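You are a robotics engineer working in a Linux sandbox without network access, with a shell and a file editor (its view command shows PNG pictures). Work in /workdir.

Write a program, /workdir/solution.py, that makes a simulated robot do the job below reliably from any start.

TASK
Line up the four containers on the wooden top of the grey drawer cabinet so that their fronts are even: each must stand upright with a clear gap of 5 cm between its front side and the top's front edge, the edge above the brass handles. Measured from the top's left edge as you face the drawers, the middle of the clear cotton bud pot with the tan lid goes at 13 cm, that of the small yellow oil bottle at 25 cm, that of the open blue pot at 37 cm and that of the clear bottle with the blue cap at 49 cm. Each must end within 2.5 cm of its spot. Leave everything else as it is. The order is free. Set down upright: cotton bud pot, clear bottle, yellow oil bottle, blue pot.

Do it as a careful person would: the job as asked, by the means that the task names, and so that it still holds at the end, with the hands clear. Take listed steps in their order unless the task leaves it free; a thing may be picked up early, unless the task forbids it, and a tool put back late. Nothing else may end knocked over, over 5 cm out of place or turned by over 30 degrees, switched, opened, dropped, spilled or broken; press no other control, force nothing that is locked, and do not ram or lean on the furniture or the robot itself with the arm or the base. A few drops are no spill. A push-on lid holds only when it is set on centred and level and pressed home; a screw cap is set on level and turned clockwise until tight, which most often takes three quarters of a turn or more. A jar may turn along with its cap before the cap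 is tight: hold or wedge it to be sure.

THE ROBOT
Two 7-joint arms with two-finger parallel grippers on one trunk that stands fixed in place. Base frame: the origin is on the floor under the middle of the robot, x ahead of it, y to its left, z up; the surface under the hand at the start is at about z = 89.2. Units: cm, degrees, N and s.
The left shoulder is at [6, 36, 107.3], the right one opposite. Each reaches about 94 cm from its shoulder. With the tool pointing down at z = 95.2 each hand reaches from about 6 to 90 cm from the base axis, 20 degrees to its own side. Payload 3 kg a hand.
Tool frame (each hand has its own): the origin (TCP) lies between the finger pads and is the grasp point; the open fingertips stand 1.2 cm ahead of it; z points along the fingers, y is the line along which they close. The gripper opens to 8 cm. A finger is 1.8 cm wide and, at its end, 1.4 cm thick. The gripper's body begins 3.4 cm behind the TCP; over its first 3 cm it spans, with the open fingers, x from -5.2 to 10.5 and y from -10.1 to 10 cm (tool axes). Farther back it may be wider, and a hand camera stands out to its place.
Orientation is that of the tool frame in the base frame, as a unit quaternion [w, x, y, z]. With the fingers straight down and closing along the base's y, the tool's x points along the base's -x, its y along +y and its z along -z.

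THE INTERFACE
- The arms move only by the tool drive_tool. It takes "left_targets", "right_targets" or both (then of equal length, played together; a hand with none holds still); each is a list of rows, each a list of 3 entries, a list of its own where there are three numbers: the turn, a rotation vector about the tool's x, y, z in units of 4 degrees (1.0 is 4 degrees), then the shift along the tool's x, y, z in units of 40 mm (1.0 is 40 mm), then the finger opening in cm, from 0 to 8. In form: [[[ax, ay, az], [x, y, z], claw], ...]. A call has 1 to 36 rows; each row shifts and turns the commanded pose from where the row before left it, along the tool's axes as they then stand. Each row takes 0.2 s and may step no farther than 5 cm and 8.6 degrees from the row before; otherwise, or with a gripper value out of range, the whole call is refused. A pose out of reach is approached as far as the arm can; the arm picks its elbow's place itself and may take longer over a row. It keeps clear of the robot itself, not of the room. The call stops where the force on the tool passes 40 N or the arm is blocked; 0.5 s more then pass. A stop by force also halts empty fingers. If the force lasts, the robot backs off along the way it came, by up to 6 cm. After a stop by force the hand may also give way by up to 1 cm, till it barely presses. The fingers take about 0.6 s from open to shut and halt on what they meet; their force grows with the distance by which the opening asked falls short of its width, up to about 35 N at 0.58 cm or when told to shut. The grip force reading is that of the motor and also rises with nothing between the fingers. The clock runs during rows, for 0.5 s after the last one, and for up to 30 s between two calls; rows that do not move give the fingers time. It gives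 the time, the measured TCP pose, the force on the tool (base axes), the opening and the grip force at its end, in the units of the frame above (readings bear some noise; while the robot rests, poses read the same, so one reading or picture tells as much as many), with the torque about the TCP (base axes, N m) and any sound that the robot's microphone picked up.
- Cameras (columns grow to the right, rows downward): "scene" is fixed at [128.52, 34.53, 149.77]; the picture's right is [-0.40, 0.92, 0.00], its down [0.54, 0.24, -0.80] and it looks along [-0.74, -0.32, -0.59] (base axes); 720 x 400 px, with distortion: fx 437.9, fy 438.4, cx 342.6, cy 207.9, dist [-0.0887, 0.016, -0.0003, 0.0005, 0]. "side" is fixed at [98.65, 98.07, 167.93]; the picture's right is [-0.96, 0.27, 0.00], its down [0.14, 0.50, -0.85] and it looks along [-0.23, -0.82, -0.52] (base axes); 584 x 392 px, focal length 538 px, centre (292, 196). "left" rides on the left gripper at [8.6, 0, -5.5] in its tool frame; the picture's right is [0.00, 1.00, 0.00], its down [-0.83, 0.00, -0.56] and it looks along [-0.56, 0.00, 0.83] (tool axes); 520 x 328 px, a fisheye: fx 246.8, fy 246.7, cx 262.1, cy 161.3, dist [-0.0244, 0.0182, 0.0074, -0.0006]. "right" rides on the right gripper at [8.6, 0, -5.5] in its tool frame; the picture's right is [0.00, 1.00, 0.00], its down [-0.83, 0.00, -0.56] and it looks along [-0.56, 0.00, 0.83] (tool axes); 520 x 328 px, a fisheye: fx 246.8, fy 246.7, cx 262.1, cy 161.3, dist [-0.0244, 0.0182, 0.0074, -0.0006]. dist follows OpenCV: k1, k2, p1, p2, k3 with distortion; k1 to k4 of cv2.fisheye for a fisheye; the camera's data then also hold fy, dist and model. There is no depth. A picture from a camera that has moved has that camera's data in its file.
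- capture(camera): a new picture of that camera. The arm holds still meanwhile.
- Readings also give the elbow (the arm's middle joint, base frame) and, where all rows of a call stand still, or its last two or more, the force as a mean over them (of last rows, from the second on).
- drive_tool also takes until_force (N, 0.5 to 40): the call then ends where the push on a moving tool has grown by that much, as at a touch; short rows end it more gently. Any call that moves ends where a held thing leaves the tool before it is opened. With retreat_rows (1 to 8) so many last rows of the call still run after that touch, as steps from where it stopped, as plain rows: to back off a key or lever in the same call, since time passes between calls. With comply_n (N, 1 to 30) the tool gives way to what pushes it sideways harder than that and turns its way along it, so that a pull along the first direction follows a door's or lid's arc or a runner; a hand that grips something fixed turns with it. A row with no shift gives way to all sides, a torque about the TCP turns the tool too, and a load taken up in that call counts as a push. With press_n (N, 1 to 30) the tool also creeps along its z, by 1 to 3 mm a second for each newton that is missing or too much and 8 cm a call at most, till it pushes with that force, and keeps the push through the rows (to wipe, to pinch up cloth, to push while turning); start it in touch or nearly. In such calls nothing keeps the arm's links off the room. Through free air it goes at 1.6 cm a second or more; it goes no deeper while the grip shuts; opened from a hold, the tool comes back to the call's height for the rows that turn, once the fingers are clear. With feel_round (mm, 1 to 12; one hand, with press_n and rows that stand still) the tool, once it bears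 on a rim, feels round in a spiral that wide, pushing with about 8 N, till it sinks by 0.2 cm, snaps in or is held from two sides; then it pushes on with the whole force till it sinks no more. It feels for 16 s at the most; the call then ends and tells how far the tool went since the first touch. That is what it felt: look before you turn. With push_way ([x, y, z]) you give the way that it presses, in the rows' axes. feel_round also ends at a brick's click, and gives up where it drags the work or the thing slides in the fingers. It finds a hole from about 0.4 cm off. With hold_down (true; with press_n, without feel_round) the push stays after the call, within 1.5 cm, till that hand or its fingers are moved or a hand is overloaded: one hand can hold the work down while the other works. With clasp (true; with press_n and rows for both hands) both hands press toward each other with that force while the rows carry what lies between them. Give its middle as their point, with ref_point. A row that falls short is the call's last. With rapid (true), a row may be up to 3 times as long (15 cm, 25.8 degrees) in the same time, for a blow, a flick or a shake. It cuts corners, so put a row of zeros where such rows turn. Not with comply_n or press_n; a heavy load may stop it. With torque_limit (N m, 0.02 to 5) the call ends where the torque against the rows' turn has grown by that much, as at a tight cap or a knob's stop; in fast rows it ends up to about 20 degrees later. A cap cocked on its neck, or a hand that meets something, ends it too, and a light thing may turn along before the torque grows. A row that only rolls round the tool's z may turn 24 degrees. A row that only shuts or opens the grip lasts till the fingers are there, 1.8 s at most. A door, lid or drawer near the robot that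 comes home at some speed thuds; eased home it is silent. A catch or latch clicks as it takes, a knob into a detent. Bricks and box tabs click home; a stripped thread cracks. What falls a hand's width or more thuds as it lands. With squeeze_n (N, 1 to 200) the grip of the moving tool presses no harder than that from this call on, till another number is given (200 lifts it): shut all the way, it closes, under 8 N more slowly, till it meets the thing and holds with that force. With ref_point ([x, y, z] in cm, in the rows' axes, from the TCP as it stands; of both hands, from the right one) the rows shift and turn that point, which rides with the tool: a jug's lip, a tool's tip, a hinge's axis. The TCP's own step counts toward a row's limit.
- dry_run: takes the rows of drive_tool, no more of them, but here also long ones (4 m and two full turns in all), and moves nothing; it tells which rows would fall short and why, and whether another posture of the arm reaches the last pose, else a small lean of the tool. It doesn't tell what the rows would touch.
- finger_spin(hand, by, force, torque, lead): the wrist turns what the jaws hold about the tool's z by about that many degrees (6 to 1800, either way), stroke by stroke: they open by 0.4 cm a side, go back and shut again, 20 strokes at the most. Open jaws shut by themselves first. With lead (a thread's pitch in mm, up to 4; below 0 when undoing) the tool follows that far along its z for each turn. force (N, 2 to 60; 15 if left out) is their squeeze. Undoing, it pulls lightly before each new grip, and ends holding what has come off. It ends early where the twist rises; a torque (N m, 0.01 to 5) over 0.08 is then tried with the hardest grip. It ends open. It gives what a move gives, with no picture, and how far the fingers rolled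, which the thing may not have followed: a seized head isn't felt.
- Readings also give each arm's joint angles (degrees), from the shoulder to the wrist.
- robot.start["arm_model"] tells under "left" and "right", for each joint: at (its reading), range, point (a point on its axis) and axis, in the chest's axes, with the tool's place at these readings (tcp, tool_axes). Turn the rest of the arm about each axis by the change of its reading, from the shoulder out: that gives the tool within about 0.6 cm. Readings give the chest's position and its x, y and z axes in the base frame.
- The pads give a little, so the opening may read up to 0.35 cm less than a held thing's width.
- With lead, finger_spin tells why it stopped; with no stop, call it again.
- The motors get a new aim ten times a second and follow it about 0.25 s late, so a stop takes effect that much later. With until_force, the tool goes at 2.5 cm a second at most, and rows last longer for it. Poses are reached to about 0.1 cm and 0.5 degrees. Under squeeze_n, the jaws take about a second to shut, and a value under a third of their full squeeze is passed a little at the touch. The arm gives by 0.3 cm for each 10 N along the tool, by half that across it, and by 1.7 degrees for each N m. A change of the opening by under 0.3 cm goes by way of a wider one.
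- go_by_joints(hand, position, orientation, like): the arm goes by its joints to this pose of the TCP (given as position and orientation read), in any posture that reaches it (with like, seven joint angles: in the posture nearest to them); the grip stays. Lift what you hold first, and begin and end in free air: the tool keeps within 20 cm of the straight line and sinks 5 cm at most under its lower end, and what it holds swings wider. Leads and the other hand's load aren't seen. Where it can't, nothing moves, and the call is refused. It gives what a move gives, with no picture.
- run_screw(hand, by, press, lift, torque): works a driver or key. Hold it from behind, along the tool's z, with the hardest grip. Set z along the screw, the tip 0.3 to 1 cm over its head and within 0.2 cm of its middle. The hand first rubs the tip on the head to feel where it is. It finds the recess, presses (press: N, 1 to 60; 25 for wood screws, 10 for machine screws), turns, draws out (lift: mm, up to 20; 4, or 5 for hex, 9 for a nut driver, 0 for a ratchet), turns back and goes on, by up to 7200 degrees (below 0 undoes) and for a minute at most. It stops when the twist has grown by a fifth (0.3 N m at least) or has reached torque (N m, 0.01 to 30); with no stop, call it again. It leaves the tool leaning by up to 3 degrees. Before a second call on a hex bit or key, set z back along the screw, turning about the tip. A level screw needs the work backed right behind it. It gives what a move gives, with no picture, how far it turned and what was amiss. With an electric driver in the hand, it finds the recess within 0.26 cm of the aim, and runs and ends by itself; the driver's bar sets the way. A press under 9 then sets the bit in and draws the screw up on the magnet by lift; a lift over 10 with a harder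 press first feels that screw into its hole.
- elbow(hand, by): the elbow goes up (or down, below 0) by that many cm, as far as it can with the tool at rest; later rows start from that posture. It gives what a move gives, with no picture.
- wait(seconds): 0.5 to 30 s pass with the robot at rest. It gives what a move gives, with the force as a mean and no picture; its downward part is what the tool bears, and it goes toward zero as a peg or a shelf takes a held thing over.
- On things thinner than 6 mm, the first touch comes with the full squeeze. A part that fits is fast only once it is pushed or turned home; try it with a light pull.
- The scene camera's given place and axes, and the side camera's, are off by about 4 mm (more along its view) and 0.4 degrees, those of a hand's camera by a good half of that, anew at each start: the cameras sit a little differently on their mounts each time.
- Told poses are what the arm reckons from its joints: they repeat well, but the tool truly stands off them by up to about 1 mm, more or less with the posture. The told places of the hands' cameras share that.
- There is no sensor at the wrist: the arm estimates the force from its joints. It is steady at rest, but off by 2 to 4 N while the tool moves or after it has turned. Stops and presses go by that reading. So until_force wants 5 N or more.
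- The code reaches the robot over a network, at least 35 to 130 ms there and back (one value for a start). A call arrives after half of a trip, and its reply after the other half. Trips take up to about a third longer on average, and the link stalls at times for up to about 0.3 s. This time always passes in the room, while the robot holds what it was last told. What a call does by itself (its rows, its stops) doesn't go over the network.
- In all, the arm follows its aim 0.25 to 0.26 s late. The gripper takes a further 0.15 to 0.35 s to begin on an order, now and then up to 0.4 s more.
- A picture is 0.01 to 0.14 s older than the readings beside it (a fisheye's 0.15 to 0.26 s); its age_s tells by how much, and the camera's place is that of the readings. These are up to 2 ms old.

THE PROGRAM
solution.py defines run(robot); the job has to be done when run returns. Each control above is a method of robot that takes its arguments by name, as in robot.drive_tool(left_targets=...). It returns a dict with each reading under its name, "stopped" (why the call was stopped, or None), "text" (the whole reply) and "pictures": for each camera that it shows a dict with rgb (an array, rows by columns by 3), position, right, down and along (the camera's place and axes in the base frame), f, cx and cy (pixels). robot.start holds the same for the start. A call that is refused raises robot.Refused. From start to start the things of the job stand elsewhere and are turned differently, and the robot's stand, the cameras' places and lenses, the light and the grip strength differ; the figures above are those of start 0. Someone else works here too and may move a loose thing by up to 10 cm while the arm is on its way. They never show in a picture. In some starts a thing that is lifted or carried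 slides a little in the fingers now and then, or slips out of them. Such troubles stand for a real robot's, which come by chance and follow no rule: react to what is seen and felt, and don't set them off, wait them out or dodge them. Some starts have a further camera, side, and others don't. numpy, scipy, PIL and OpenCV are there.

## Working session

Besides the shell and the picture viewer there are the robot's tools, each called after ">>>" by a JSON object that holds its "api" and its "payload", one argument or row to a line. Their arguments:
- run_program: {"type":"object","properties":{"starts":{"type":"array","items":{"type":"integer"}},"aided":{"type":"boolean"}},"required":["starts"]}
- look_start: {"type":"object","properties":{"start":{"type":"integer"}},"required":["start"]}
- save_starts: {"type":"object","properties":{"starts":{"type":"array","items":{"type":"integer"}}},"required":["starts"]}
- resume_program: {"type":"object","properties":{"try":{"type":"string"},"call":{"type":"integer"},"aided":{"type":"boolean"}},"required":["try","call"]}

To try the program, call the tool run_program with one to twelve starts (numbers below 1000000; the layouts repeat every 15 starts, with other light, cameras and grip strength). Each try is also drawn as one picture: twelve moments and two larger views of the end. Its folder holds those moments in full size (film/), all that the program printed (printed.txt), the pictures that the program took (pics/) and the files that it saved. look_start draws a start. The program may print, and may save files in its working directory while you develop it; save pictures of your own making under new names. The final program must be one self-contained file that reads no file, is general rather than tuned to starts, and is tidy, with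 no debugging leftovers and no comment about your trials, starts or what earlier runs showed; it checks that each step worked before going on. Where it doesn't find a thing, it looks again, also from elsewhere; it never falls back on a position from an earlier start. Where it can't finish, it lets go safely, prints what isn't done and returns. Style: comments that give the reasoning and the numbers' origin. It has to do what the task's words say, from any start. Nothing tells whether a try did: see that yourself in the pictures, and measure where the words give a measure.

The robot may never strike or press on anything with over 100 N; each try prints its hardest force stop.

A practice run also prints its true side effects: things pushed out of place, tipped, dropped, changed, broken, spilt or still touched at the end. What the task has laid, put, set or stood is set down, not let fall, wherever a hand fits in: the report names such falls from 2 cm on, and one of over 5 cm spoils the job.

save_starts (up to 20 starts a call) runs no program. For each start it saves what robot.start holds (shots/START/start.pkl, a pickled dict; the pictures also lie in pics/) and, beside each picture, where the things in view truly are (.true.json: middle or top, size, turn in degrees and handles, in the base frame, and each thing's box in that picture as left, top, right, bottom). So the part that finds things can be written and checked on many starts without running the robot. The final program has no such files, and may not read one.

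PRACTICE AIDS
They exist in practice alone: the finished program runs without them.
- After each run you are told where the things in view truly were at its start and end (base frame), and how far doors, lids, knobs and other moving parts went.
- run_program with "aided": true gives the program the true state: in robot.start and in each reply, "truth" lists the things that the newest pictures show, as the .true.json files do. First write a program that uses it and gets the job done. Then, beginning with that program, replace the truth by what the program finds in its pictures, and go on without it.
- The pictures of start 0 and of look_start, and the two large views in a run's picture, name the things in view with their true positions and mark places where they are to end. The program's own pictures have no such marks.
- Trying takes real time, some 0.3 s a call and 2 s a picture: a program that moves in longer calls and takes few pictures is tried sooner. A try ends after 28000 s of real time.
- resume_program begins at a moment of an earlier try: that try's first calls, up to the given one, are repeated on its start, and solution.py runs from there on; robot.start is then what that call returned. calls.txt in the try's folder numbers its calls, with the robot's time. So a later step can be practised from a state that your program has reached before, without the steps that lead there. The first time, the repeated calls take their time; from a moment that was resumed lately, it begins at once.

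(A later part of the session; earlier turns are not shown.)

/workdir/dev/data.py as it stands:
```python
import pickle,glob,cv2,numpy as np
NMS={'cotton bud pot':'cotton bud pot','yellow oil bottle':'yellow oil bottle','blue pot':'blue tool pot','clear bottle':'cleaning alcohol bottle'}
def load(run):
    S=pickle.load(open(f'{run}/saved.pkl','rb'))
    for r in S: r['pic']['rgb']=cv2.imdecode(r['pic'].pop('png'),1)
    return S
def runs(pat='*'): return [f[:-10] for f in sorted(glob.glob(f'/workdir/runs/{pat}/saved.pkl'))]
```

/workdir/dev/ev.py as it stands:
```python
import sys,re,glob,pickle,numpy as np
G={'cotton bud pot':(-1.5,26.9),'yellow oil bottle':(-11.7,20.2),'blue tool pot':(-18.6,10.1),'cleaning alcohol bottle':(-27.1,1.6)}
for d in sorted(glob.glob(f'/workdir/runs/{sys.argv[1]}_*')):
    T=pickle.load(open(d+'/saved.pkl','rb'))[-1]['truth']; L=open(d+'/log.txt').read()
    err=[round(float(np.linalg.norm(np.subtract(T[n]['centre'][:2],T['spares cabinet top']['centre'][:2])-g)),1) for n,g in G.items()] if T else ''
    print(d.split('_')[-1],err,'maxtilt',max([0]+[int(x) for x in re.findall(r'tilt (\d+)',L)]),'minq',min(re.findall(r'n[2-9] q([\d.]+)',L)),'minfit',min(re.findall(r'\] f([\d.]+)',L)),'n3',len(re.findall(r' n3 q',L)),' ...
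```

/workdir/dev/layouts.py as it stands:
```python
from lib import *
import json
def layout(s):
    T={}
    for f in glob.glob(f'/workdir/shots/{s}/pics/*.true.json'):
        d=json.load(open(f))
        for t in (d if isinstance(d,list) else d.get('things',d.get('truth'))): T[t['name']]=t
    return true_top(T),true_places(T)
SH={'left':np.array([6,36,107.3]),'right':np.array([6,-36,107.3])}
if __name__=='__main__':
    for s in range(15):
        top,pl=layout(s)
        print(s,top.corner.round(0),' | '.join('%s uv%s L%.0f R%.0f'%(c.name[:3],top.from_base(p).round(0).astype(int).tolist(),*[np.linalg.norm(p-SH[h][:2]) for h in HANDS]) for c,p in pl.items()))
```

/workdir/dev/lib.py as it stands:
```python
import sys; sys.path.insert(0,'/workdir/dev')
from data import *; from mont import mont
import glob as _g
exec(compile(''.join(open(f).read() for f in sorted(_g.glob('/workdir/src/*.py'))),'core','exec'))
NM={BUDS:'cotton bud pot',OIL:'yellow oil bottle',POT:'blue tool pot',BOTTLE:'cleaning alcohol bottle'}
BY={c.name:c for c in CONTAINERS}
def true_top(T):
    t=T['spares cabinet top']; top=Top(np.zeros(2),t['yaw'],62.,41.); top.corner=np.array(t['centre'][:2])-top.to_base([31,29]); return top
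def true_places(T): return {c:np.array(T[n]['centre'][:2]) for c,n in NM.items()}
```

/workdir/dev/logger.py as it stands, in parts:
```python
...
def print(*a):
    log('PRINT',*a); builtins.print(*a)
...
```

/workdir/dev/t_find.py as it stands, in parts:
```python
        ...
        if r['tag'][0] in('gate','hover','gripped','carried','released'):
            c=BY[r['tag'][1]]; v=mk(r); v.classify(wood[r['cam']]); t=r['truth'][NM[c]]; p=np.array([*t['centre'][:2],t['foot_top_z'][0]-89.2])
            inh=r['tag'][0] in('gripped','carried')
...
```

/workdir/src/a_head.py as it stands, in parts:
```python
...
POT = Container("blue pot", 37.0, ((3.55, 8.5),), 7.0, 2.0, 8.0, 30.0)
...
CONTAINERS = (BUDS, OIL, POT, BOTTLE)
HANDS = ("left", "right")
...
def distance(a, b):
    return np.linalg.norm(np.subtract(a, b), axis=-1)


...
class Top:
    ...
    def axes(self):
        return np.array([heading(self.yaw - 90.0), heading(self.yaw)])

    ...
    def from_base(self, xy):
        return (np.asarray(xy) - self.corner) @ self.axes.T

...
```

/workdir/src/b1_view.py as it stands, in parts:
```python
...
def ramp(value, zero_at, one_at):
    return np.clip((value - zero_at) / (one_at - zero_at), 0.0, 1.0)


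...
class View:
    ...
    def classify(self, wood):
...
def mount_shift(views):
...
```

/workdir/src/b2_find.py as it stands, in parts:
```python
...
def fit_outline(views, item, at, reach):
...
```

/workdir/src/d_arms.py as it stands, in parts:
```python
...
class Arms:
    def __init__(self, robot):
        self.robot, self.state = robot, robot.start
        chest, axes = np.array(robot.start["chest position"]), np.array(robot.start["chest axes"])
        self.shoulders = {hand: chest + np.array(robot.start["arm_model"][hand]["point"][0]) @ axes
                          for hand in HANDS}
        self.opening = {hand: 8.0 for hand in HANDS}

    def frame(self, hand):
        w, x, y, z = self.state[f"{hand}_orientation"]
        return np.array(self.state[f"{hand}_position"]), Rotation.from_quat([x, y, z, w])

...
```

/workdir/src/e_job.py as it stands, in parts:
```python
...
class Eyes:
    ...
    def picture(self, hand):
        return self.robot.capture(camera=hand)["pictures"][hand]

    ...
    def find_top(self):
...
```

>>> {"api": "run_program", "payload": {
  "starts": [18,19,20,21,23,24,25,26,27,28],
  "aided": true
}}

```text
start 18: the program ran to its end; ended at 128 s after 94 calls; force stops 0; side effects: none; picture: runs/008_start18/film.png
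truly, at the start (base frame, cm): cotton bud pot middle [93.1, 8.3, 93.9], turned -144.0 degrees; spares cabinet top middle [85.4, -7.6, 88.1], turned -45.0 degrees; cleaning alcohol bottle middle [64.6, -20.1, 96.0], turned -145.0 degrees; yellow oil bottle middle [76.1, 6.4, 92.2], turned -155.0 degrees; blue tool pot middle [81.0, -12.3, 93.5], turned 18.0 degrees; cap middle [64.6, -20.1, 102.1], turned -145.0 degrees; top right parts cabinet drawer middle [90.8, -31.2, 112.5], slid to 0.0 (shut 0.0, open 12.5); middle right parts cabinet drawer middle [90.8, -31.2, 102.7], slid to 0.0 (shut 0.0, open 12.5); top middle parts cabinet drawer middle [99.9, -22.1, 112.5], slid to 0.0 (shut 0.0, open 12.5); bottom right parts cabinet drawer middle [90.8, -31.2, 93.0], slid to 0.0 (shut 0.0, open 12.5); middle middle parts cabinet drawer middle [99.9, -22.1, 102.7], slid to 0.0 (shut 0.0, open 12.5); bottom middle parts cabinet drawer middle [99.9, -22.1, 93.0], slid to 0.0 (shut 0.0, open 12.5)
truly, at the end (base frame, cm): cotton bud pot middle [83.5, 18.8, 93.9], turned -144.0 degrees; spares cabinet top middle [85.4, -7.6, 88.1], turned -45.0 degrees; cleaning alcohol bottle middle [57.8, -6.5, 96.0], turned -145.0 degrees; yellow oil bottle middle [73.6, 11.9, 92.2], turned -155.0 degrees; blue tool pot middle [66.5, 2.0, 93.5], turned 33.0 degrees; cap middle [57.8, -6.5, 102.1], turned -145.0 degrees
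truly, parts that move: top right parts cabinet drawer slides from 0 (shut) to 125 (open) mm: 0 at the start, 0 to 0 on the way, 0 at the end; middle right parts cabinet drawer slides from 0 (shut) to 125 (open) mm: 0 at the start, 0 to 0 on the way, 0 at the end; top middle parts cabinet drawer slides from 0 (shut) to 125 (open) mm: 0 at the start, 0 to 0 on the way, 0 at the end; bottom right parts cabinet drawer slides from 0 (shut) to 125 (open) mm: 0 at the start, 0 to 0 on the way, 0 at the end; middle middle parts cabinet drawer slides from 0 (shut) to 125 (open) mm: 0 at the start, 0 to 0 on the way, 0 at the end; bottom middle parts cabinet drawer slides from 0 (shut) to 125 (open) mm: 0 at the start, 0 to 0 on the way, 0 at the end; top spares cabinet drawer slides from 0 (shut) to 475 (open) mm: 0 at the start, 0 to 0 on the way, 0 at the end; top left parts cabinet drawer slides from 0 (shut) to 125 (open) mm: 0 at the start, 0 to 0 on the way, 0 at the end
All four containers stand on their spots.

start 19: the program ran to its end; ended at 140 s after 103 calls; force stops 0; side effects: none; picture: runs/008_start19/film.png
truly, at the start (base frame, cm): cotton bud pot middle [86.6, 15.4, 93.9], turned -26.0 degrees; spares cabinet top middle [78.4, -7.6, 88.1], turned -45.0 degrees; cleaning alcohol bottle middle [57.1, -0.8, 96.0], turned -173.0 degrees; yellow oil bottle middle [73.7, 6.0, 92.2], turned -138.0 degrees; blue tool pot middle [70.4, -11.1, 93.5], turned 140.0 degrees; cap middle [57.1, -0.8, 102.1], turned -173.0 degrees; top right parts cabinet drawer middle [83.7, -31.2, 112.5], slid to 0.0 (shut 0.0, open 12.5); middle right parts cabinet drawer middle [83.7, -31.2, 102.7], slid to 0.0 (shut 0.0, open 12.5); top middle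 parts cabinet drawer middle [92.9, -22.1, 112.5], slid to 0.0 (shut 0.0, open 12.5); middle middle parts cabinet drawer middle [92.9, -22.1, 102.7], slid to 0.0 (shut 0.0, open 12.5); bottom right parts cabinet drawer middle [83.7, -31.2, 93.0], slid to 0.0 (shut 0.0, open 12.5); bottom middle parts cabinet drawer middle [92.9, -22.1, 93.0], slid to 0.0 (shut 0.0, open 12.5); top left parts cabinet drawer middle [102.0, -13.0, 112.5], slid to 0.0 (shut 0.0, open 12.5); middle left parts cabinet drawer middle [102.0, -13.0, 102.7], slid to 0.0 (shut 0.0, open 12.5); top spares cabinet drawer middle [72.5, -1.7, 77.9], slid to 0.0 (shut 0.0, open 47.5); bottom left parts cabinet drawer middle [102.0, -13.0, 93.0], slid to 0.0 (shut 0.0, open 12.5)
truly, at the end (base frame, cm): cotton bud pot middle [76.4, 19.0, 93.9], turned -27.0 degrees; spares cabinet top middle [78.4, -7.6, 88.1], turned -45.0 degrees; cleaning alcohol bottle middle [50.8, -6.4, 96.0], turned -174.0 degrees; yellow oil bottle middle [66.3, 12.4, 92.2], turned -137.0 degrees; blue tool pot middle [59.6, 2.2, 93.5], turned 168.0 degrees; cap middle [50.8, -6.4, 102.1], turned -174.0 degrees; top right parts cabinet drawer middle [83.7, -31.2, 112.5], slid to 0.0 (shut 0.0, open 12.5)
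truly, parts that move: top right parts cabinet drawer slides from 0 (shut) to 125 (open) mm: 0 at the start, 0 to 0 on the way, 0 at the end; middle right parts cabinet drawer slides from 0 (shut) to 125 (open) mm: 0 at the start, 0 to 0 on the way, 0 at the end; top middle parts cabinet drawer slides from 0 (shut) to 125 (open) mm: 0 at the start, 0 to 0 on the way, 0 at the end; middle middle parts cabinet drawer slides from 0 (shut) to 125 (open) mm: 0 at the start, 0 to 0 on the way, 0 at the end; bottom right parts cabinet drawer slides from 0 (shut) to 125 (open) mm: 0 at the start, 0 to 0 on the way, 0 at the end; bottom middle parts cabinet drawer slides from 0 (shut) to 125 (open) mm: 0 at the start, 0 to 0 on the way, 0 at the end; top left parts cabinet drawer slides from 0 (shut) to 125 (open) mm: 0 at the start, 0 to 0 on the way, 0 at the end; middle left parts cabinet drawer slides from 0 (shut) to 125 (open) mm: 0 at the start, 0 to 0 on the way, 0 at the end
blue pot: it is not where it stood; looking again.
All four containers stand on their spots.

start 20: the program ran to its end; ended at 126 s after 94 calls; force stops 0; side effects: none; picture: runs/008_start20/film.png
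truly, at the start (base frame, cm): cotton bud pot middle [77.4, 10.0, 93.9], turned -64.0 degrees; spares cabinet top middle [74.8, -4.1, 88.1], turned -45.0 degrees; cleaning alcohol bottle middle [49.4, -11.7, 96.0], turned -165.0 degrees; yellow oil bottle middle [67.0, 8.1, 92.2], turned 86.0 degrees; blue tool pot middle [69.4, -6.5, 93.5], turned -159.0 degrees; cap middle [49.4, -11.7, 102.1], turned -165.0 degrees; top right parts cabinet drawer middle [80.2, -27.7, 112.5], slid to 0.0 (shut 0.0, open 12.5); middle right parts cabinet drawer middle [80.2, -27.7, 102.7], slid to 0.0 (shut 0.0, open 12.5); bottom right parts cabinet drawer middle [80.2, -27.7, 93.0], slid to 0.0 (shut 0.0, open 12.5); top middle parts cabinet drawer middle [89.3, -18.6, 112.5], slid to 0.0 (shut 0.0, open 12.5); middle middle parts cabinet drawer middle [89.3, -18.6, 102.7], slid to 0.0 (shut 0.0, open 12.5)
truly, at the end (base frame, cm): cotton bud pot middle [73.2, 22.6, 93.9], turned -64.0 degrees; spares cabinet top middle [74.8, -4.1, 88.1], turned -45.0 degrees; cleaning alcohol bottle middle [47.6, -2.8, 96.0], turned -165.0 degrees; yellow oil bottle middle [63.4, 15.7, 92.2], turned 85.0 degrees; blue tool pot middle [56.2, 5.8, 93.5], turned -161.0 degrees; cap middle [47.6, -2.8, 102.1], turned -165.0 degrees; top right parts cabinet drawer middle [80.2, -27.7, 112.5], slid to 0.0 (shut 0.0, open 12.5); middle right parts cabinet drawer middle [80.2, -27.7, 102.7], slid to 0.0 (shut 0.0, open 12.5)
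truly, parts that move: top right parts cabinet drawer slides from 0 (shut) to 125 (open) mm: 0 at the start, 0 to 0 on the way, 0 at the end; middle right parts cabinet drawer slides from 0 (shut) to 125 (open) mm: 0 at the start, 0 to 0 on the way, 0 at the end; bottom right parts cabinet drawer slides from 0 (shut) to 125 (open) mm: 0 at the start, 0 to 0 on the way, 0 at the end; top middle parts cabinet drawer slides from 0 (shut) to 125 (open) mm: 0 at the start, 0 to 0 on the way, 0 at the end; middle middle parts cabinet drawer slides from 0 (shut) to 125 (open) mm: 0 at the start, 0 to 0 on the way, 0 at the end; top spares cabinet drawer slides from 0 (shut) to 475 (open) mm: 0 at the start, 0 to 0 on the way, 0 at the end; top left parts cabinet drawer slides from 0 (shut) to 125 (open) mm: 0 at the start, 0 to 0 on the way, 0 at the end; middle left parts cabinet drawer slides from 0 (shut) to 125 (open) mm: 0 at the start, 0 to 0 on the way, 0 at the end
All four containers stand on their spots.

start 21: the program ran to its end; ended at 155 s after 114 calls; force stops 0; side effects: none; picture: runs/008_start21/film.png
truly, at the start (base frame, cm): cotton bud pot middle [78.8, 10.8, 93.9], turned 157.0 degrees; spares cabinet top middle [78.4, -7.6, 88.1], turned -45.0 degrees; cleaning alcohol bottle middle [61.3, -2.6, 96.0], turned 137.0 degrees; yellow oil bottle middle [71.2, 3.1, 92.2], turned 165.0 degrees; blue tool pot middle [78.7, -11.8, 93.5], turned 151.0 degrees; cap middle [61.3, -2.6, 102.1], turned 137.0 degrees; top right parts cabinet drawer middle [83.7, -31.2, 112.5], slid to 0.0 (shut 0.0, open 12.5); middle right parts cabinet drawer middle [83.7, -31.2, 102.7], slid to 0.0 (shut 0.0, open 12.5); top middle parts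 cabinet drawer middle [92.9, -22.1, 112.5], slid to 0.0 (shut 0.0, open 12.5)
truly, at the end (base frame, cm): cotton bud pot middle [77.2, 19.2, 93.9], turned 161.0 degrees; spares cabinet top middle [78.4, -7.6, 88.1], turned -45.0 degrees; cleaning alcohol bottle middle [51.1, -6.4, 96.0], turned 137.0 degrees; yellow oil bottle middle [66.5, 12.4, 92.2], turned -176.0 degrees; blue tool pot middle [59.5, 2.1, 93.5], turned 152.0 degrees; cap middle [51.1, -6.4, 102.1], turned 137.0 degrees; top right parts cabinet drawer middle [83.7, -31.2, 112.5], slid to 0.0 (shut 0.0, open 12.5)
truly, parts that move: top right parts cabinet drawer slides from 0 (shut) to 125 (open) mm: 0 at the start, 0 to 0 on the way, 0 at the end; middle right parts cabinet drawer slides from 0 (shut) to 125 (open) mm: 0 at the start, 0 to 0 on the way, 0 at the end; top middle parts cabinet drawer slides from 0 (shut) to 125 (open) mm: 0 at the start, 0 to 0 on the way, 0 at the end; top spares cabinet drawer slides from 0 (shut) to 475 (open) mm: 0 at the start, 0 to 0 on the way, 0 at the end; top left parts cabinet drawer slides from 0 (shut) to 125 (open) mm: 0 at the start, 0 to 0 on the way, 0 at the end; middle left parts cabinet drawer slides from 0 (shut) to 125 (open) mm: 0 at the start, 0 to 0 on the way, 0 at the end; middle middle parts cabinet drawer slides from 0 (shut) to 125 (open) mm: 0 at the start, 0 to 0 on the way, 0 at the end; bottom left parts cabinet drawer slides from 0 (shut) to 125 (open) mm: 0 at the start, 0 to 0 on the way, 0 at the end
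blue pot: it slid in the fingers; looking again.
All four containers stand on their spots.

start 23: the program ran to its end; ended at 164 s after 117 calls; force stops 0; side effects: none; picture: runs/008_start23/film.png
truly, at the start (base frame, cm): cotton bud pot middle [87.8, 2.8, 93.9], turned 20.0 degrees; spares cabinet top middle [81.9, -11.1, 88.1], turned -45.0 degrees; cleaning alcohol bottle middle [64.8, -3.4, 96.0], turned 56.0 degrees; yellow oil bottle middle [81.0, -4.4, 92.2], turned -159.0 degrees; blue tool pot middle [79.1, -14.3, 93.5], turned 115.0 degrees; cap middle [64.8, -3.4, 102.1], turned 56.0 degrees; top right parts cabinet drawer middle [87.3, -34.8, 112.5], slid to 0.0 (shut 0.0, open 12.5)
truly, at the end (base frame, cm): cotton bud pot middle [80.5, 15.5, 93.9], turned 20.0 degrees; spares cabinet top middle [81.9, -11.1, 88.1], turned -45.0 degrees; cleaning alcohol bottle middle [54.5, -9.6, 96.0], turned 55.0 degrees; yellow oil bottle middle [70.0, 8.8, 92.2], turned -100.0 degrees; blue tool pot middle [63.1, -1.3, 93.5], turned 130.0 degrees; cap middle [54.5, -9.6, 102.1], turned 55.0 degrees
truly, parts that move: top right parts cabinet drawer slides from 0 (shut) to 125 (open) mm: 0 at the start, 0 to 0 on the way, 0 at the end; top spares cabinet drawer slides from 0 (shut) to 475 (open) mm: 0 at the start, 0 to 0 on the way, 0 at the end; top left parts cabinet drawer slides from 0 (shut) to 125 (open) mm: 0 at the start, 0 to 0 on the way, 0 at the end; middle left parts cabinet drawer slides from 0 (shut) to 125 (open) mm: 0 at the start, 0 to 0 on the way, 0 at the end; top middle parts cabinet drawer slides from 0 (shut) to 125 (open) mm: 0 at the start, 0 to 0 on the way, 0 at the end; middle middle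 parts cabinet drawer slides from 0 (shut) to 125 (open) mm: 0 at the start, 0 to 0 on the way, 0 at the end; bottom left parts cabinet drawer slides from 0 (shut) to 125 (open) mm: 0 at the start, 0 to 0 on the way, 0 at the end; bottom middle parts cabinet drawer slides from 0 (shut) to 125 (open) mm: 0 at the start, 0 to 0 on the way, 0 at the end
yellow oil bottle: it slid in the fingers; looking again.
All four containers stand on their spots.

start 24: the program ran to its end; ended at 126 s after 94 calls; force stops 0; side effects: none; picture: runs/008_start24/film.png
truly, at the start (base frame, cm): cotton bud pot middle [84.8, 7.0, 93.9], turned 19.0 degrees; spares cabinet top middle [78.4, -7.6, 88.1], turned -45.0 degrees; cleaning alcohol bottle middle [60.7, -15.6, 96.0], turned -146.0 degrees; yellow oil bottle middle [73.0, 8.4, 92.2], turned -140.0 degrees; blue tool pot middle [73.1, -12.4, 93.5], turned -71.0 degrees; cap middle [60.7, -15.6, 102.1], turned -146.0 degrees; top right parts cabinet drawer middle [83.7, -31.2, 112.5], slid to 0.0 (shut 0.0, open 12.5); middle right parts cabinet drawer middle [83.7, -31.2, 102.7], slid to 0.0 (shut 0.0, open 12.5); bottom right parts cabinet drawer middle [83.7, -31.2, 93.0], slid to 0.0 (shut 0.0, open 12.5); top middle parts cabinet drawer middle [92.9, -22.1, 112.5], slid to 0.0 (shut 0.0, open 12.5); middle middle parts cabinet drawer middle [92.9, -22.1, 102.7], slid to 0.0 (shut 0.0, open 12.5)
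truly, at the end (base frame, cm): cotton bud pot middle [76.5, 19.1, 93.9], turned 19.0 degrees; spares cabinet top middle [78.4, -7.6, 88.1], turned -45.0 degrees; cleaning alcohol bottle middle [51.0, -6.3, 96.0], turned -146.0 degrees; yellow oil bottle middle [66.3, 12.4, 92.2], turned -140.0 degrees; blue tool pot middle [59.4, 2.2, 93.5], turned -20.0 degrees; cap middle [51.0, -6.3, 102.1], turned -146.0 degrees; top right parts cabinet drawer middle [83.7, -31.2, 112.5], slid to 0.0 (shut 0.0, open 12.5)
truly, parts that move: top right parts cabinet drawer slides from 0 (shut) to 125 (open) mm: 0 at the start, 0 to 0 on the way, 0 at the end; middle right parts cabinet drawer slides from 0 (shut) to 125 (open) mm: 0 at the start, 0 to 0 on the way, 0 at the end; bottom right parts cabinet drawer slides from 0 (shut) to 125 (open) mm: 0 at the start, 0 to 0 on the way, 0 at the end; top middle parts cabinet drawer slides from 0 (shut) to 125 (open) mm: 0 at the start, 0 to 0 on the way, 0 at the end; middle middle parts cabinet drawer slides from 0 (shut) to 125 (open) mm: 0 at the start, 0 to 0 on the way, 0 at the end; top spares cabinet drawer slides from 0 (shut) to 475 (open) mm: 0 at the start, 0 to 0 on the way, 0 at the end; top left parts cabinet drawer slides from 0 (shut) to 125 (open) mm: 0 at the start, 0 to 0 on the way, 0 at the end; middle left parts cabinet drawer slides from 0 (shut) to 125 (open) mm: 0 at the start, 0 to 0 on the way, 0 at the end
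All four containers stand on their spots.

start 25: the program ran to its end; ended at 133 s after 103 calls; force stops 0; side effects: none; picture: runs/008_start25/film.png
truly, at the start (base frame, cm): cotton bud pot middle [85.3, 13.3, 93.9], turned 37.0 degrees; spares cabinet top middle [78.4, -7.6, 88.1], turned -45.0 degrees; cleaning alcohol bottle middle [60.7, -14.0, 96.0], turned -60.0 degrees; yellow oil bottle middle [85.3, 0.8, 92.2], turned -46.0 degrees; blue tool pot middle [77.4, -12.4, 93.5], turned -104.0 degrees; cap middle [60.7, -14.0, 102.1], turned -60.0 degrees; top right parts cabinet drawer middle [83.7, -31.2, 112.5], slid to 0.0 (shut 0.0, open 12.5); middle right parts cabinet drawer middle [83.7, -31.2, 102.7], slid to 0.0 (shut 0.0, open 12.5); top middle parts cabinet drawer middle [92.9, -22.1, 112.5], slid to 0.0 (shut 0.0, open 12.5); bottom right parts cabinet drawer middle [83.7, -31.2, 93.0], slid to 0.0 (shut 0.0, open 12.5); middle middle parts cabinet drawer middle [92.9, -22.1, 102.7], slid to 0.0 (shut 0.0, open 12.5)
truly, at the end (base frame, cm): cotton bud pot middle [76.7, 19.2, 93.9], turned 37.0 degrees; spares cabinet top middle [78.4, -7.6, 88.1], turned -45.0 degrees; cleaning alcohol bottle middle [51.1, -6.2, 96.0], turned -60.0 degrees; yellow oil bottle middle [66.7, 12.3, 92.2], turned -37.0 degrees; blue tool pot middle [59.9, 2.1, 93.5], turned -29.0 degrees; cap middle [51.1, -6.2, 102.1], turned -60.0 degrees; top right parts cabinet drawer middle [83.7, -31.2, 112.5], slid to 0.0 (shut 0.0, open 12.5)
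truly, parts that move: top right parts cabinet drawer slides from 0 (shut) to 125 (open) mm: 0 at the start, 0 to 0 on the way, 0 at the end; middle right parts cabinet drawer slides from 0 (shut) to 125 (open) mm: 0 at the start, 0 to 0 on the way, 0 at the end; top middle parts cabinet drawer slides from 0 (shut) to 125 (open) mm: 0 at the start, 0 to 0 on the way, 0 at the end; bottom right parts cabinet drawer slides from 0 (shut) to 125 (open) mm: 0 at the start, 0 to 0 on the way, 0 at the end; middle middle parts cabinet drawer slides from 0 (shut) to 125 (open) mm: 0 at the start, 0 to 0 on the way, 0 at the end; top spares cabinet drawer slides from 0 (shut) to 475 (open) mm: 0 at the start, 0 to 0 on the way, 0 at the end; top left parts cabinet drawer slides from 0 (shut) to 125 (open) mm: 0 at the start, 0 to 0 on the way, 0 at the end; middle left parts cabinet drawer slides from 0 (shut) to 125 (open) mm: 0 at the start, 0 to 0 on the way, 0 at the end
All four containers stand on their spots.

start 26: the program ran to its end; ended at 185 s after 136 calls; force stops 0; side effects: none; picture: runs/008_start26/film.png
truly, at the start (base frame, cm): cotton bud pot middle [92.3, 15.5, 93.9], turned -156.0 degrees; spares cabinet top middle [78.3, -7.6, 88.1], turned -45.0 degrees; cleaning alcohol bottle middle [59.9, -3.5, 96.0], turned -2.0 degrees; yellow oil bottle middle [82.0, 4.7, 92.2], turned -6.0 degrees; blue tool pot middle [74.5, -10.1, 93.5], turned 13.0 degrees; cap middle [59.9, -3.5, 102.1], turned -2.0 degrees; top right parts cabinet drawer middle [83.7, -31.3, 112.5], slid to 0.0 (shut 0.0, open 12.5); middle right parts cabinet drawer middle [83.7, -31.3, 102.7], slid to 0.0 (shut 0.0, open 12.5); bottom right parts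 cabinet drawer middle [83.7, -31.3, 93.0], slid to 0.0 (shut 0.0, open 12.5); top middle parts cabinet drawer middle [92.8, -22.1, 112.5], slid to 0.0 (shut 0.0, open 12.5); middle middle parts cabinet drawer middle [92.8, -22.1, 102.7], slid to 0.0 (shut 0.0, open 12.5); bottom middle parts cabinet drawer middle [92.8, -22.1, 93.0], slid to 0.0 (shut 0.0, open 12.5); top spares cabinet drawer middle [72.5, -1.8, 77.9], slid to 0.0 (shut 0.0, open 47.5)
truly, at the end (base frame, cm): cotton bud pot middle [77.0, 19.2, 93.9], turned 179.0 degrees; spares cabinet top middle [78.3, -7.6, 88.1], turned -45.0 degrees; cleaning alcohol bottle middle [51.3, -5.9, 96.0], turned -4.0 degrees; yellow oil bottle middle [66.9, 12.5, 92.2], turned -7.0 degrees; blue tool pot middle [60.0, 2.4, 93.5], turned 18.0 degrees; cap middle [51.3, -5.9, 102.1], turned -4.0 degrees; top right parts cabinet drawer middle [83.7, -31.3, 112.5], slid to 0.0 (shut 0.0, open 12.5)
truly, parts that move: top right parts cabinet drawer slides from 0 (shut) to 125 (open) mm: 0 at the start, 0 to 0 on the way, 0 at the end; middle right parts cabinet drawer slides from 0 (shut) to 125 (open) mm: 0 at the start, 0 to 0 on the way, 0 at the end; bottom right parts cabinet drawer slides from 0 (shut) to 125 (open) mm: 0 at the start, 0 to 0 on the way, 0 at the end; top middle parts cabinet drawer slides from 0 (shut) to 125 (open) mm: 0 at the start, 0 to 0 on the way, 0 at the end; middle middle parts cabinet drawer slides from 0 (shut) to 125 (open) mm: 0 at the start, 0 to 0 on the way, 0 at the end; bottom middle parts cabinet drawer slides from 0 (shut) to 125 (open) mm: 0 at the start, 0 to 0 on the way, 0 at the end; top spares cabinet drawer slides from 0 (shut) to 475 (open) mm: 0 at the start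, 0 to 0 on the way, 0 at the end; middle left parts cabinet drawer slides from 0 (shut) to 125 (open) mm: 0 at the start, 0 to 0 on the way, 0 at the end
clear bottle: it slid in the fingers; looking again.
cotton bud pot: it stands off the planned place; looking again.
cotton bud pot: it is not where it stood; looking again.
cotton bud pot: it stands off the planned place; looking again.
All four containers stand on their spots.

start 27: the program ran to its end; ended at 119 s after 85 calls; force stops 0; side effects: none; picture: runs/008_start27/film.png
truly, at the start (base frame, cm): cotton bud pot middle [88.9, 14.6, 93.9], turned 148.0 degrees; spares cabinet top middle [85.4, -7.6, 88.1], turned -45.0 degrees; cleaning alcohol bottle middle [64.3, -12.1, 96.0], turned 114.0 degrees; yellow oil bottle middle [76.0, 5.0, 92.2], turned -93.0 degrees; blue tool pot middle [77.3, -7.6, 93.5], turned -142.0 degrees; cap middle [64.3, -12.1, 102.1], turned 114.0 degrees; top right parts cabinet drawer middle [90.8, -31.3, 112.5], slid to 0.0 (shut 0.0, open 12.5); middle right parts cabinet drawer middle [90.8, -31.3, 102.7], slid to 0.0 (shut 0.0, open 12.5); bottom right parts cabinet drawer middle [90.8, -31.3, 93.0], slid to 0.0 (shut 0.0, open 12.5)
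truly, at the end (base frame, cm): cotton bud pot middle [83.6, 18.8, 93.9], turned 148.0 degrees; spares cabinet top middle [85.4, -7.6, 88.1], turned -45.0 degrees; cleaning alcohol bottle middle [58.0, -6.4, 96.0], turned 114.0 degrees; yellow oil bottle middle [73.4, 12.3, 92.2], turned -87.0 degrees; blue tool pot middle [66.5, 2.1, 93.5], turned -88.0 degrees; cap middle [58.0, -6.4, 102.1], turned 114.0 degrees
truly, parts that move: top right parts cabinet drawer slides from 0 (shut) to 125 (open) mm: 0 at the start, 0 to 0 on the way, 0 at the end; middle right parts cabinet drawer slides from 0 (shut) to 125 (open) mm: 0 at the start, 0 to 0 on the way, 0 at the end; bottom right parts cabinet drawer slides from 0 (shut) to 125 (open) mm: 0 at the start, 0 to 0 on the way, 0 at the end; top spares cabinet drawer slides from 0 (shut) to 475 (open) mm: 0 at the start, 0 to 0 on the way, 0 at the end; top middle parts cabinet drawer slides from 0 (shut) to 125 (open) mm: 0 at the start, 0 to 0 on the way, 0 at the end; middle middle parts cabinet drawer slides from 0 (shut) to 125 (open) mm: 0 at the start, 0 to 0 on the way, 0 at the end; second spares cabinet drawer slides from 0 (shut) to 475 (open) mm: 0 at the start, 0 to 0 on the way, 0 at the end; bottom middle parts cabinet drawer slides from 0 (shut) to 125 (open) mm: 0 at the start, 0 to 0 on the way, 0 at the end
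All four containers stand on their spots.

start 28: the program ran to its end; ended at 126 s after 97 calls; force stops 0; side effects: none; picture: runs/008_start28/film.png
truly, at the start (base frame, cm): cotton bud pot middle [83.9, 15.7, 93.9], turned 151.0 degrees; spares cabinet top middle [78.3, -7.6, 88.1], turned -45.0 degrees; cleaning alcohol bottle middle [58.3, -16.9, 96.0], turned 162.0 degrees; yellow oil bottle middle [78.1, 0.6, 92.2], turned 29.0 degrees; blue tool pot middle [74.4, -10.2, 93.5], turned 92.0 degrees; top right parts cabinet drawer middle [83.7, -31.3, 112.5], slid to 0.0 (shut 0.0, open 12.5); cap middle [58.3, -16.9, 102.1], turned 162.0 degrees; middle right parts cabinet drawer middle [83.7, -31.3, 102.7], slid to 0.0 (shut 0.0, open 12.5); top middle parts cabinet drawer middle [92.8, -22.1, 112.5], slid to 0.0 (shut 0.0, open 12.5); middle middle parts cabinet drawer middle [92.8, -22.1, 102.7], slid to 0.0 (shut 0.0, open 12.5); bottom right parts cabinet drawer middle [83.7, -31.3, 93.0], slid to 0.0 (shut 0.0, open 12.5); top left parts cabinet drawer middle [102.0, -13.0, 112.5], slid to 0.0 (shut 0.0, open 12.5); bottom middle parts cabinet drawer middle [92.8, -22.1, 93.0], slid to 0.0 (shut 0.0, open 12.5); middle left parts cabinet drawer middle [102.0, -13.0, 102.7], slid to 0.0 (shut 0.0, open 12.5)
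truly, at the end (base frame, cm): cotton bud pot middle [76.6, 19.0, 93.9], turned 156.0 degrees; spares cabinet top middle [78.3, -7.6, 88.1], turned -45.0 degrees; cleaning alcohol bottle middle [51.1, -6.4, 96.0], turned 162.0 degrees; yellow oil bottle middle [66.6, 12.2, 92.2], turned 78.0 degrees; blue tool pot middle [59.7, 2.1, 93.5], turned 107.0 degrees; cap middle [51.1, -6.4, 102.1], turned 162.0 degrees; top right parts cabinet drawer middle [83.7, -31.3, 112.5], slid to 0.0 (shut 0.0, open 12.5)
truly, parts that move: top right parts cabinet drawer slides from 0 (shut) to 125 (open) mm: 0 at the start, 0 to 0 on the way, 0 at the end; middle right parts cabinet drawer slides from 0 (shut) to 125 (open) mm: 0 at the start, 0 to 0 on the way, 0 at the end; top middle parts cabinet drawer slides from 0 (shut) to 125 (open) mm: 0 at the start, 0 to 0 on the way, 0 at the end; middle middle parts cabinet drawer slides from 0 (shut) to 125 (open) mm: 0 at the start, 0 to 0 on the way, 0 at the end; bottom right parts cabinet drawer slides from 0 (shut) to 125 (open) mm: 0 at the start, 0 to 0 on the way, 0 at the end; top left parts cabinet drawer slides from 0 (shut) to 125 (open) mm: 0 at the start, 0 to 0 on the way, 0 at the end; bottom middle parts cabinet drawer slides from 0 (shut) to 125 (open) mm: 0 at the start, 0 to 0 on the way, 0 at the end; middle left parts cabinet drawer slides from 0 (shut) to 125 (open) mm: 0 at the start, 0 to 0 on the way, 0 at the end
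All four containers stand on their spots.
```

```bash
cd /workdir/dev; python3 ev.py 008; cd ../runs; awk '/MOVE cotton/{f=1} f' 008_start26/log.txt | grep "cotton\|PRINT" | head -24 | cut -c1-140;  grep -B7 -A5 "PRINT yellow" 008_start23/log.txt | grep -v "pic \|locate" | cut -c1-140; cd ../dev; cat p0.txt p1.txt | tr -d '\0' | grep -a "FAIL\|total" | cut -c1-130
```

```text
start18 [0.6, 0.7, 0.6, 0.7] maxtilt 1 minq 0.00 minfit 0.36 n3 0 yelL10 cotL42 bluR10 cleR0
start19 [0.6, 0.4, 0.4, 0.6] maxtilt 1 minq 0.00 minfit 0.22 n3 0 cleR0 yelL0 cotL20 bluL10 bluR0
start20 [0.2, 0.5, 0.2, 0.3] maxtilt 1 minq 0.44 minfit 0.20 n3 0 yelL28 cotL10 bluR0 cleR0
start21 [0.3, 0.3, 0.5, 0.4] maxtilt 5 minq 0.00 minfit 0.41 n3 0 cotL10 cleR0 yelL10 bluR0 bluL10
start23 [0.3, 0.4, 0.4, 0.3] maxtilt 1 minq 0.00 minfit 0.46 n3 0 cotL35 cleR0 yelL28 yelL10 bluR0
start24 [0.4, 0.4, 0.5, 0.4] maxtilt 1 minq 0.00 minfit 0.29 n3 0 yelL10 cotL28 bluR0 cleR0
start25 [0.2, 0.3, 0.4, 0.3] maxtilt 1 minq 0.00 minfit 0.23 n3 0 cotL20 yelL28 bluR0 cleR0
start26 [0.2, 0.3, 0.3, 0.1] maxtilt 1 minq 0.52 minfit 0.18 n3 0 cleR0 cleL0 yelL28 cotL35 cotL42 cotL55 cotL55 bluR0
start27 [0.6, 0.4, 0.5, 0.5] maxtilt 0 minq 0.48 minfit 0.31 n3 0 yelL28 cotL28 bluR0 cleR0
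start28 [0.4, 0.4, 0.4, 0.4] maxtilt 1 minq 0.00 minfit 0.34 n3 0 cotL20 yelL20 bluR0 cleR0
MOVE cotton bud pot left t35 y-15>-15 c10.7 [91.96 15.82]>[77.06 19.3 ]
    fit cotton bud pot [91.96 15.82  0.  ] -> [93.02 15.56  0.  ] f0.55 p1.00
PRINT cotton bud pot: it stands off the planned place; looking again.
    locate cotton bud pot n2 q0.75 [92.01 15.72]
MOVE cotton bud pot left t42 y-15>-15 c14.8 [93.02 15.56]>[77.06 19.3 ]
    fit cotton bud pot [93.02 15.56  0.  ] -> [93.07 15.47  0.  ] f0.58 p1.00
        truth cotton bud pot [92.3, 15.5, 93.9] -> [95.1, 6.9, 94.0] tilt 0 yaw -151.0
    fit cotton bud pot [93.07 15.47  0.  ] -> [91.39 12.96  0.33] f0.18 p0.03
PRINT cotton bud pot: it is not where it stood; looking again.
    locate cotton bud pot n2 q0.74 [94.54  6.99]
MOVE cotton bud pot left t55 y-30>-60 c15.9 [94.54  6.99]>[77.06 19.3 ]
    fit cotton bud pot [94.54  6.99  0.  ] -> [95.43  6.99  0.  ] f0.69 p0.99
PRINT cotton bud pot: it stands off the planned place; looking again.
    locate cotton bud pot n2 q0.75 [95.08  7.08]
MOVE cotton bud pot left t55 y-30>-60 c19.6 [95.08  7.08]>[77.06 19.3 ]
    fit cotton bud pot [95.08  7.08  0.  ] -> [95.17  7.08  0.  ] f0.71 p0.99
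    fit cotton bud pot [95.17  7.08  0.  ] -> [95.31  6.99  0.11] f0.63 p0.68
        truth cotton bud pot [95.1, 6.9, 94.0] -> [95.2, 7.0, 94.0] tilt 0 yaw -150.0
        truth cotton bud pot [95.2, 7.0, 94.0] -> [95.2, 7.0, 95.5] tilt 0 yaw -150.0
    fit cotton bud pot [95.21  7.05  0.72] -> [95.44  7.07  1.56] f0.41 p0.03
        truth cotton bud pot [95.2, 7.0, 95.5] -> [95.2, 7.1, 95.5] tilt 0 yaw -150.0
        truth cotton bud pot [95.2, 7.1, 95.5] -> [89.1, 11.2, 95.5] tilt 0 yaw -155.0
        truth cotton bud pot [89.1, 11.2, 95.5] -> [89.0, 11.1, 95.5] tilt 0 yaw -155.0
    fit cotton bud pot [89.07 11.2   0.72] -> [89.35 11.18  1.59] f0.41 p0.03
    fit yellow oil bottle [80.78 -4.29  0.77] -> [80.73 -4.36  1.52] f0.69 p0.46
        truth yellow oil bottle [80.9, -4.4, 93.7] -> [74.9, -2.7, 92.2] tilt 0 yaw -129.0
  t91.4 left 8  [74.17, -2.29, 94.15] w 2.28 14.0 F [3.3, -0.4, 1.0] q [40, 39, -12, 91, 17, 23, -12]  
    fit yellow oil bottle [74.45 -2.45  0.8 ] -> [ 7.468e+01 -2.630e+00 -3.000e-02] f0.73 p1.00
PRINT yellow oil bottle: it slid in the fingers; looking again.
  t93.0 left 7 {'until_force': 7.0} [74.17, -2.3, 94.14] w 2.28 16.1 F [-1.8, 0.7, -2.1] q [40, 39, -12, 92, 17, 22, -12] stopped in row 4 (
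  t94.6 left 3  [74.18, -2.31, 94.14] w 4.98 0.1 F [0.3, -1.2, -0.3] q [40, 39, -12, 91, 17, 23, -12]  
  t96.1 left 5  [74.25, -2.3, 97.68] w 4.98 0.0 F [-2.4, -0.2, -1.1] q [41, 36, -14, 91, 16, 26, -10]  
  t98.1 left 7  [74.16, -2.26, 107.93] w 4.98 0.0 F [-1.4, -0.2, -0.7] q [42, 30, -15, 86, 12, 38, -8]  
  t101.3 left 13  [53.95, 33.06, 125.85] w 7.98 0.1 F [-1.7, -0.6, -1.3] q [34, -26, -29, 119, 1, 69, -44]  
    FAIL yel uv 20.9 35.5 L93.6 R89.7 {'cot': [13, 9], 'blu': [35, 32], 'cle': [48, 21]} blu r t0 y-40>35 c3 | cle r t0 y30>30 c1 
    FAIL yel uv 14.0 32.0 L92.8 R94.6 {'cot': [13, 9], 'blu': [35, 32], 'cle': [48, 21]} blu r t0 y-40>35 c3 | cle r t0 y30>30 c1 
    FAIL yel uv 12.3 31.1 L92.7 R95.9 {'cot': [13, 9], 'blu': [35, 32], 'cle': [48, 21]} blu r t0 y-40>35 c3 | cle r t0 y30>30 c1 
    FAIL yel uv 20.2 34.6 L92.9 R89.9 {'cot': [13, 9], 'blu': [35, 32], 'cle': [48, 21]} blu r t0 y-40>35 c3 | cle r t0 y30>30 c1 
    FAIL yel uv 17.6 33.0 L92.4 R91.7 {'cot': [13, 9], 'blu': [35, 32], 'cle': [48, 21]} blu r t0 y-40>35 c3 | cle r t0 y30>30 c1 
    FAIL yel uv 18.2 33.0 L92.2 R91.1 {'cot': [13, 9], 'blu': [35, 32], 'cle': [48, 21]} blu r t0 y-40>35 c3 | cle r t0 y30>30 c1 
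```

```bash
cd /workdir/dev; cat > dist.py <<'EOF'
from layouts import *
for run in runs(sys.argv[1] if len(sys.argv)>1 else '*'):
    S=pickle.load(open(run+'/saved.pkl','rb'))
    if not S[0]['truth']: continue
    top=true_top(S[0]['truth'])
    for a,b in zip(S,S[1:]):
        pa,pb=true_places(a['truth']),true_places(b['truth'])
        for c in CONTAINERS:
            if distance(pa[c],pb[c])>.35 and not (a['tag'][1]==c.name and a['tag'][0] in('lifted','carry','carried','gripped') or a['tag']==('confirm_others',c.name) and min(a['state'][h+'_gripper_force']<5 for h in HANDS)==False):
                print(run[-11:],c.name[:3],a['tag'],b['tag'][0],(pb[c]-pa[c]).round(1),'uv',top.from_base(pb[c]).round(1),'reach %.1f > %.1f'%tuple(min(distance(p[c],SH[h][:2]) for h in HANDS) for p in(pa,pb)))
EOF
python3 dist.py; cd ../runs; grep -h "fit .* f0.[0-3]" 00[78]*/log.txt | cut -c1-110 | sort | head -30
```

```text
/005_start1 cot ('gate', 'cotton bud pot') hover [ 5.7 -0.7] uv [ 6.5 28.6] reach 87.4 > 93.1
/005_start2 cot ('gate', 'cotton bud pot') hover [ 7.1 -5.9] uv [22.1 35.5] reach 86.1 > 90.8
/005_start4 cot ('gate', 'cotton bud pot') hover [ 4.4 -2.8] uv [ 7.8 23.6] reach 83.2 > 88.2
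/005_start9 blu ('gate', 'blue pot') hover [ 7.8 -2.7] uv [34.5 36.1] reach 71.1 > 77.8
/007_start1 blu ('reach_round', 'blue pot') reach_round [9.1 3.9] uv [30. 33.] reach 70.4 > 80.2
/007_start1 cle ('confirm_others', 'clear bottle') survey [-3.6  5.3] uv [49.2  8.4] reach 54.4 > 54.0
008_start19 blu ('reach_round', 'blue pot') reach_round [ 5.2 -2. ] uv [36.9 30.9] reach 69.0 > 73.3
008_start26 cot ('reach_round', 'cotton bud pot') reach_round [ 2.8 -8.6] uv [ 8.9 30.6] reach 88.7 > 93.7
    fit blue pot [ 70.4  -11.24   0.  ] -> [ 73.2  -12.14   1.07] f0.22 p0.61
    fit blue pot [ 72.69 -13.46   0.  ] -> [ 75.63 -11.18   0.75] f0.09 p0.27
    fit blue pot [ 73.01 -12.4    0.79] -> [ 72.96 -12.4    1.45] f0.39 p0.85
    fit blue pot [ 74.26 -10.21   0.69] -> [ 74.23 -10.2    1.44] f0.36 p0.82
    fit blue pot [ 74.32 -10.08   0.81] -> [ 74.35 -10.07   1.5 ] f0.35 p0.85
    fit blue pot [ 77.43 -12.32   0.77] -> [ 77.41 -12.31   1.55] f0.39 p0.90
    fit blue pot [62.79 -0.44  0.71] -> [63.12 -0.2   1.32] f0.20 p0.74
    fit blue pot [63.93  3.23  0.79] -> [63.95  3.22  1.51] f0.23 p0.76
    fit blue pot [64.43 -1.99  0.86] -> [64.42 -2.01  1.55] f0.35 p0.70
    fit blue pot [67.12  1.01  0.76] -> [67.1   1.01  1.45] f0.38 p0.86
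    fit blue pot [67.27 -0.14  0.77] -> [67.28 -0.1   1.55] f0.33 p0.82
    fit blue pot [68.37  1.27  0.71] -> [68.25  1.24  1.37] f0.36 p0.81
    fit blue pot [69.35 -6.58  0.81] -> [69.61 -6.35  1.4 ] f0.20 p0.71
    fit blue pot [69.38 -3.37  0.75] -> [69.32 -3.4   1.41] f0.29 p0.68
    fit blue pot [69.53 -6.1   0.73] -> [69.51 -6.07  1.42] f0.34 p0.78
    fit blue pot [69.91 -1.63  0.77] -> [69.85 -1.65  1.49] f0.28 p0.80
    fit blue pot [70.19 -5.64  0.74] -> [70.24 -5.57  1.39] f0.38 p0.84
    fit blue pot [71.03 -3.    0.75] -> [71.01 -3.    1.34] f0.36 p0.81
    fit blue pot [71.79 -3.17  0.67] -> [71.81 -3.18  1.39] f0.37 p0.84
    fit blue pot [71.83  2.53  0.69] -> [71.82  2.5   1.28] f0.31 p0.57
    fit blue pot [72.62 -5.26  0.7 ] -> [72.64 -5.22  1.48] f0.34 p0.82
    fit blue pot [73.88 -8.37  0.75] -> [73.81 -8.38  1.44] f0.34 p0.81
    fit blue pot [75.66 -7.76  0.75] -> [75.65 -7.79  1.39] f0.38 p0.81
    fit clear bottle [ 55.75 -10.85   0.65] -> [ 55.73 -10.79   1.4 ] f0.36 p0.72
    fit clear bottle [ 60.72 -15.64   0.78] -> [ 60.74 -15.57   1.47] f0.39 p0.76
    fit clear bottle [48.55 -7.27  0.73] -> [48.45 -7.3   1.63] f0.37 p0.83
    fit cotton bud pot [93.07 15.47  0.  ] -> [91.39 12.96  0.33] f0.18 p0.03
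```

```bash
cd /workdir/dev; pkill -f plantest; python3 - <<'EOF'
from lib import *
import collections
np.set_printoptions(suppress=True,linewidth=200)
X=[]
for f in glob.glob('/workdir/shots/*/start.pkl'):
    s=pickle.load(open(f,'rb'))
    for h in HANDS:
        p=s['pictures'][h]; w,x,y,z=s[h+'_orientation']; R=Rotation.from_quat([x,y,z,w]).inv()
        X.append([*R.apply(np.subtract(p['position'],s[h+'_position'])),*R.apply(p['along']),p['f'],p['cx'],p['cy'],*p['rgb'].shape[:2],p.get('model')=='fisheye',s[h+'_position'][2],s[h+'_width']])
X=np.array(X); print(X.min(0).round(3)); print(X.max(0).round(3))
E=collections.defaultdict(list)
for run in runs('00[78]*'):
    S=load(run); sh={h:mount_shift([View(r['pic'],8.) for r in S[:4] if r['cam']==h]) for h in HANDS}
    V=[View(r['pic'],8.,sh[r['cam']]) for r in S[:2]]; top=find_top(V); wood={h:v.wood for h,v in zip(HANDS,V)}
    for a,r in zip(S,S[1:]):
        if r['tag'][0] in('reach_round','carry'):
            c=BY[r['tag'][1]]; v=View(r['pic'],r['state'][r['cam']+'_width'],sh[r['cam']]); v.classify(wood[r['cam']]); t=r['truth'][NM[c]]; p=np.array([*t['centre'][:2],t['foot_top_z'][0]-89.2]); ax=v.axes[0][:2]
            if a['tag'][0]=='survey':
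                for rise in (0,.15,.4):
                    at,fs=fit_outline([v],c,p+[.3,-.3,0],(2,2,rise)); e=at-p; E['gate',c.name[:3],rise].append([e[:2]@ax,e[:2]@[ax[1],-ax[0]],e[2],fs])
            elif r['tag'][0]=='carry' and c is POT:
                for k in (0,1):
                    if k: v.like['cool']=ramp(v.tone[...,0]-wood[r['cam']][0],-.03,-.25)
                    at,fs=fit_outline([v],c,[*p[:2],.75],(.5,.5,1.2)); e=at-p; E['held',c.name[:3],k].append([e[:2]@ax,e[:2]@[ax[1],-ax[0]],e[2],fs])
for k in sorted(E):
    X=np.array(E[k]); print(k,len(X),'mean',X.mean(0).round(2),'sd',X.std(0)[:3].round(2),'max',np.abs(X[:,:3]).max(0).round(2),'minfit %.2f'%X[:,3].min())
EOF
```

```text
[  8.45   -0.14   -5.54   -0.564  -0.001   0.826 246.8   262.1   161.3   328.    520.      1.    111.38    7.99 ]
[  8.69    0.11   -5.38   -0.561   0.002   0.828 246.8   262.1   161.3   328.    520.      1.    123.64    8.02 ]
('gate', 'blu', 0) 17 mean [-0.02  0.06  0.    0.59] sd [0.09 0.13 0.  ] max [0.18 0.49 0.  ] minfit 0.54
('gate', 'blu', 0.15) 17 mean [-0.01  0.03  0.05  0.59] sd [0.1  0.15 0.12] max [0.18 0.26 0.22] minfit 0.54
('gate', 'blu', 0.4) 17 mean [-0.01 -0.02  0.11  0.59] sd [0.1  0.11 0.13] max [0.18 0.19 0.31] minfit 0.54
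('gate', 'cle', 0) 15 mean [0.02 0.07 0.   0.66] sd [0.06 0.09 0.  ] max [0.09 0.25 0.  ] minfit 0.52
('gate', 'cle', 0.15) 15 mean [0.   0.02 0.06 0.63] sd [0.06 0.11 0.08] max [0.11 0.27 0.2 ] minfit 0.42
('gate', 'cle', 0.4) 15 mean [0.01 0.02 0.06 0.65] sd [0.06 0.06 0.12] max [0.1  0.14 0.27] minfit 0.53
('gate', 'cot', 0) 19 mean [0.02 0.16 0.   0.61] sd [0.15 0.26 0.  ] max [0.28 0.72 0.  ] minfit 0.48
('gate', 'cot', 0.15) 19 mean [0.01 0.09 0.03 0.61] sd [0.15 0.23 0.1 ] max [0.28 0.46 0.16] minfit 0.49
('gate', 'cot', 0.4) 19 mean [ 0.01 -0.    0.09  0.62] sd [0.16 0.19 0.12] max [0.27 0.42 0.37] minfit 0.49
('gate', 'yel', 0) 15 mean [-0.01  0.21  0.    0.69] sd [0.12 0.19 0.  ] max [0.28 0.65 0.  ] minfit 0.62
('gate', 'yel', 0.15) 15 mean [-0.    0.18  0.03  0.69] sd [0.11 0.24 0.13] max [0.28 0.54 0.21] minfit 0.62
('gate', 'yel', 0.4) 15 mean [-0.    0.12  0.08  0.69] sd [0.12 0.28 0.26] max [0.27 0.63 0.4 ] minfit 0.63
('held', 'blu', 0) 41 mean [-0.   -0.09 -0.01  0.39] sd [0.07 0.12 0.08] max [0.13 0.55 0.19] minfit 0.19
('held', 'blu', 1) 41 mean [-0.   -0.09 -0.01  0.39] sd [0.07 0.12 0.08] max [0.13 0.55 0.19] minfit 0.19
```

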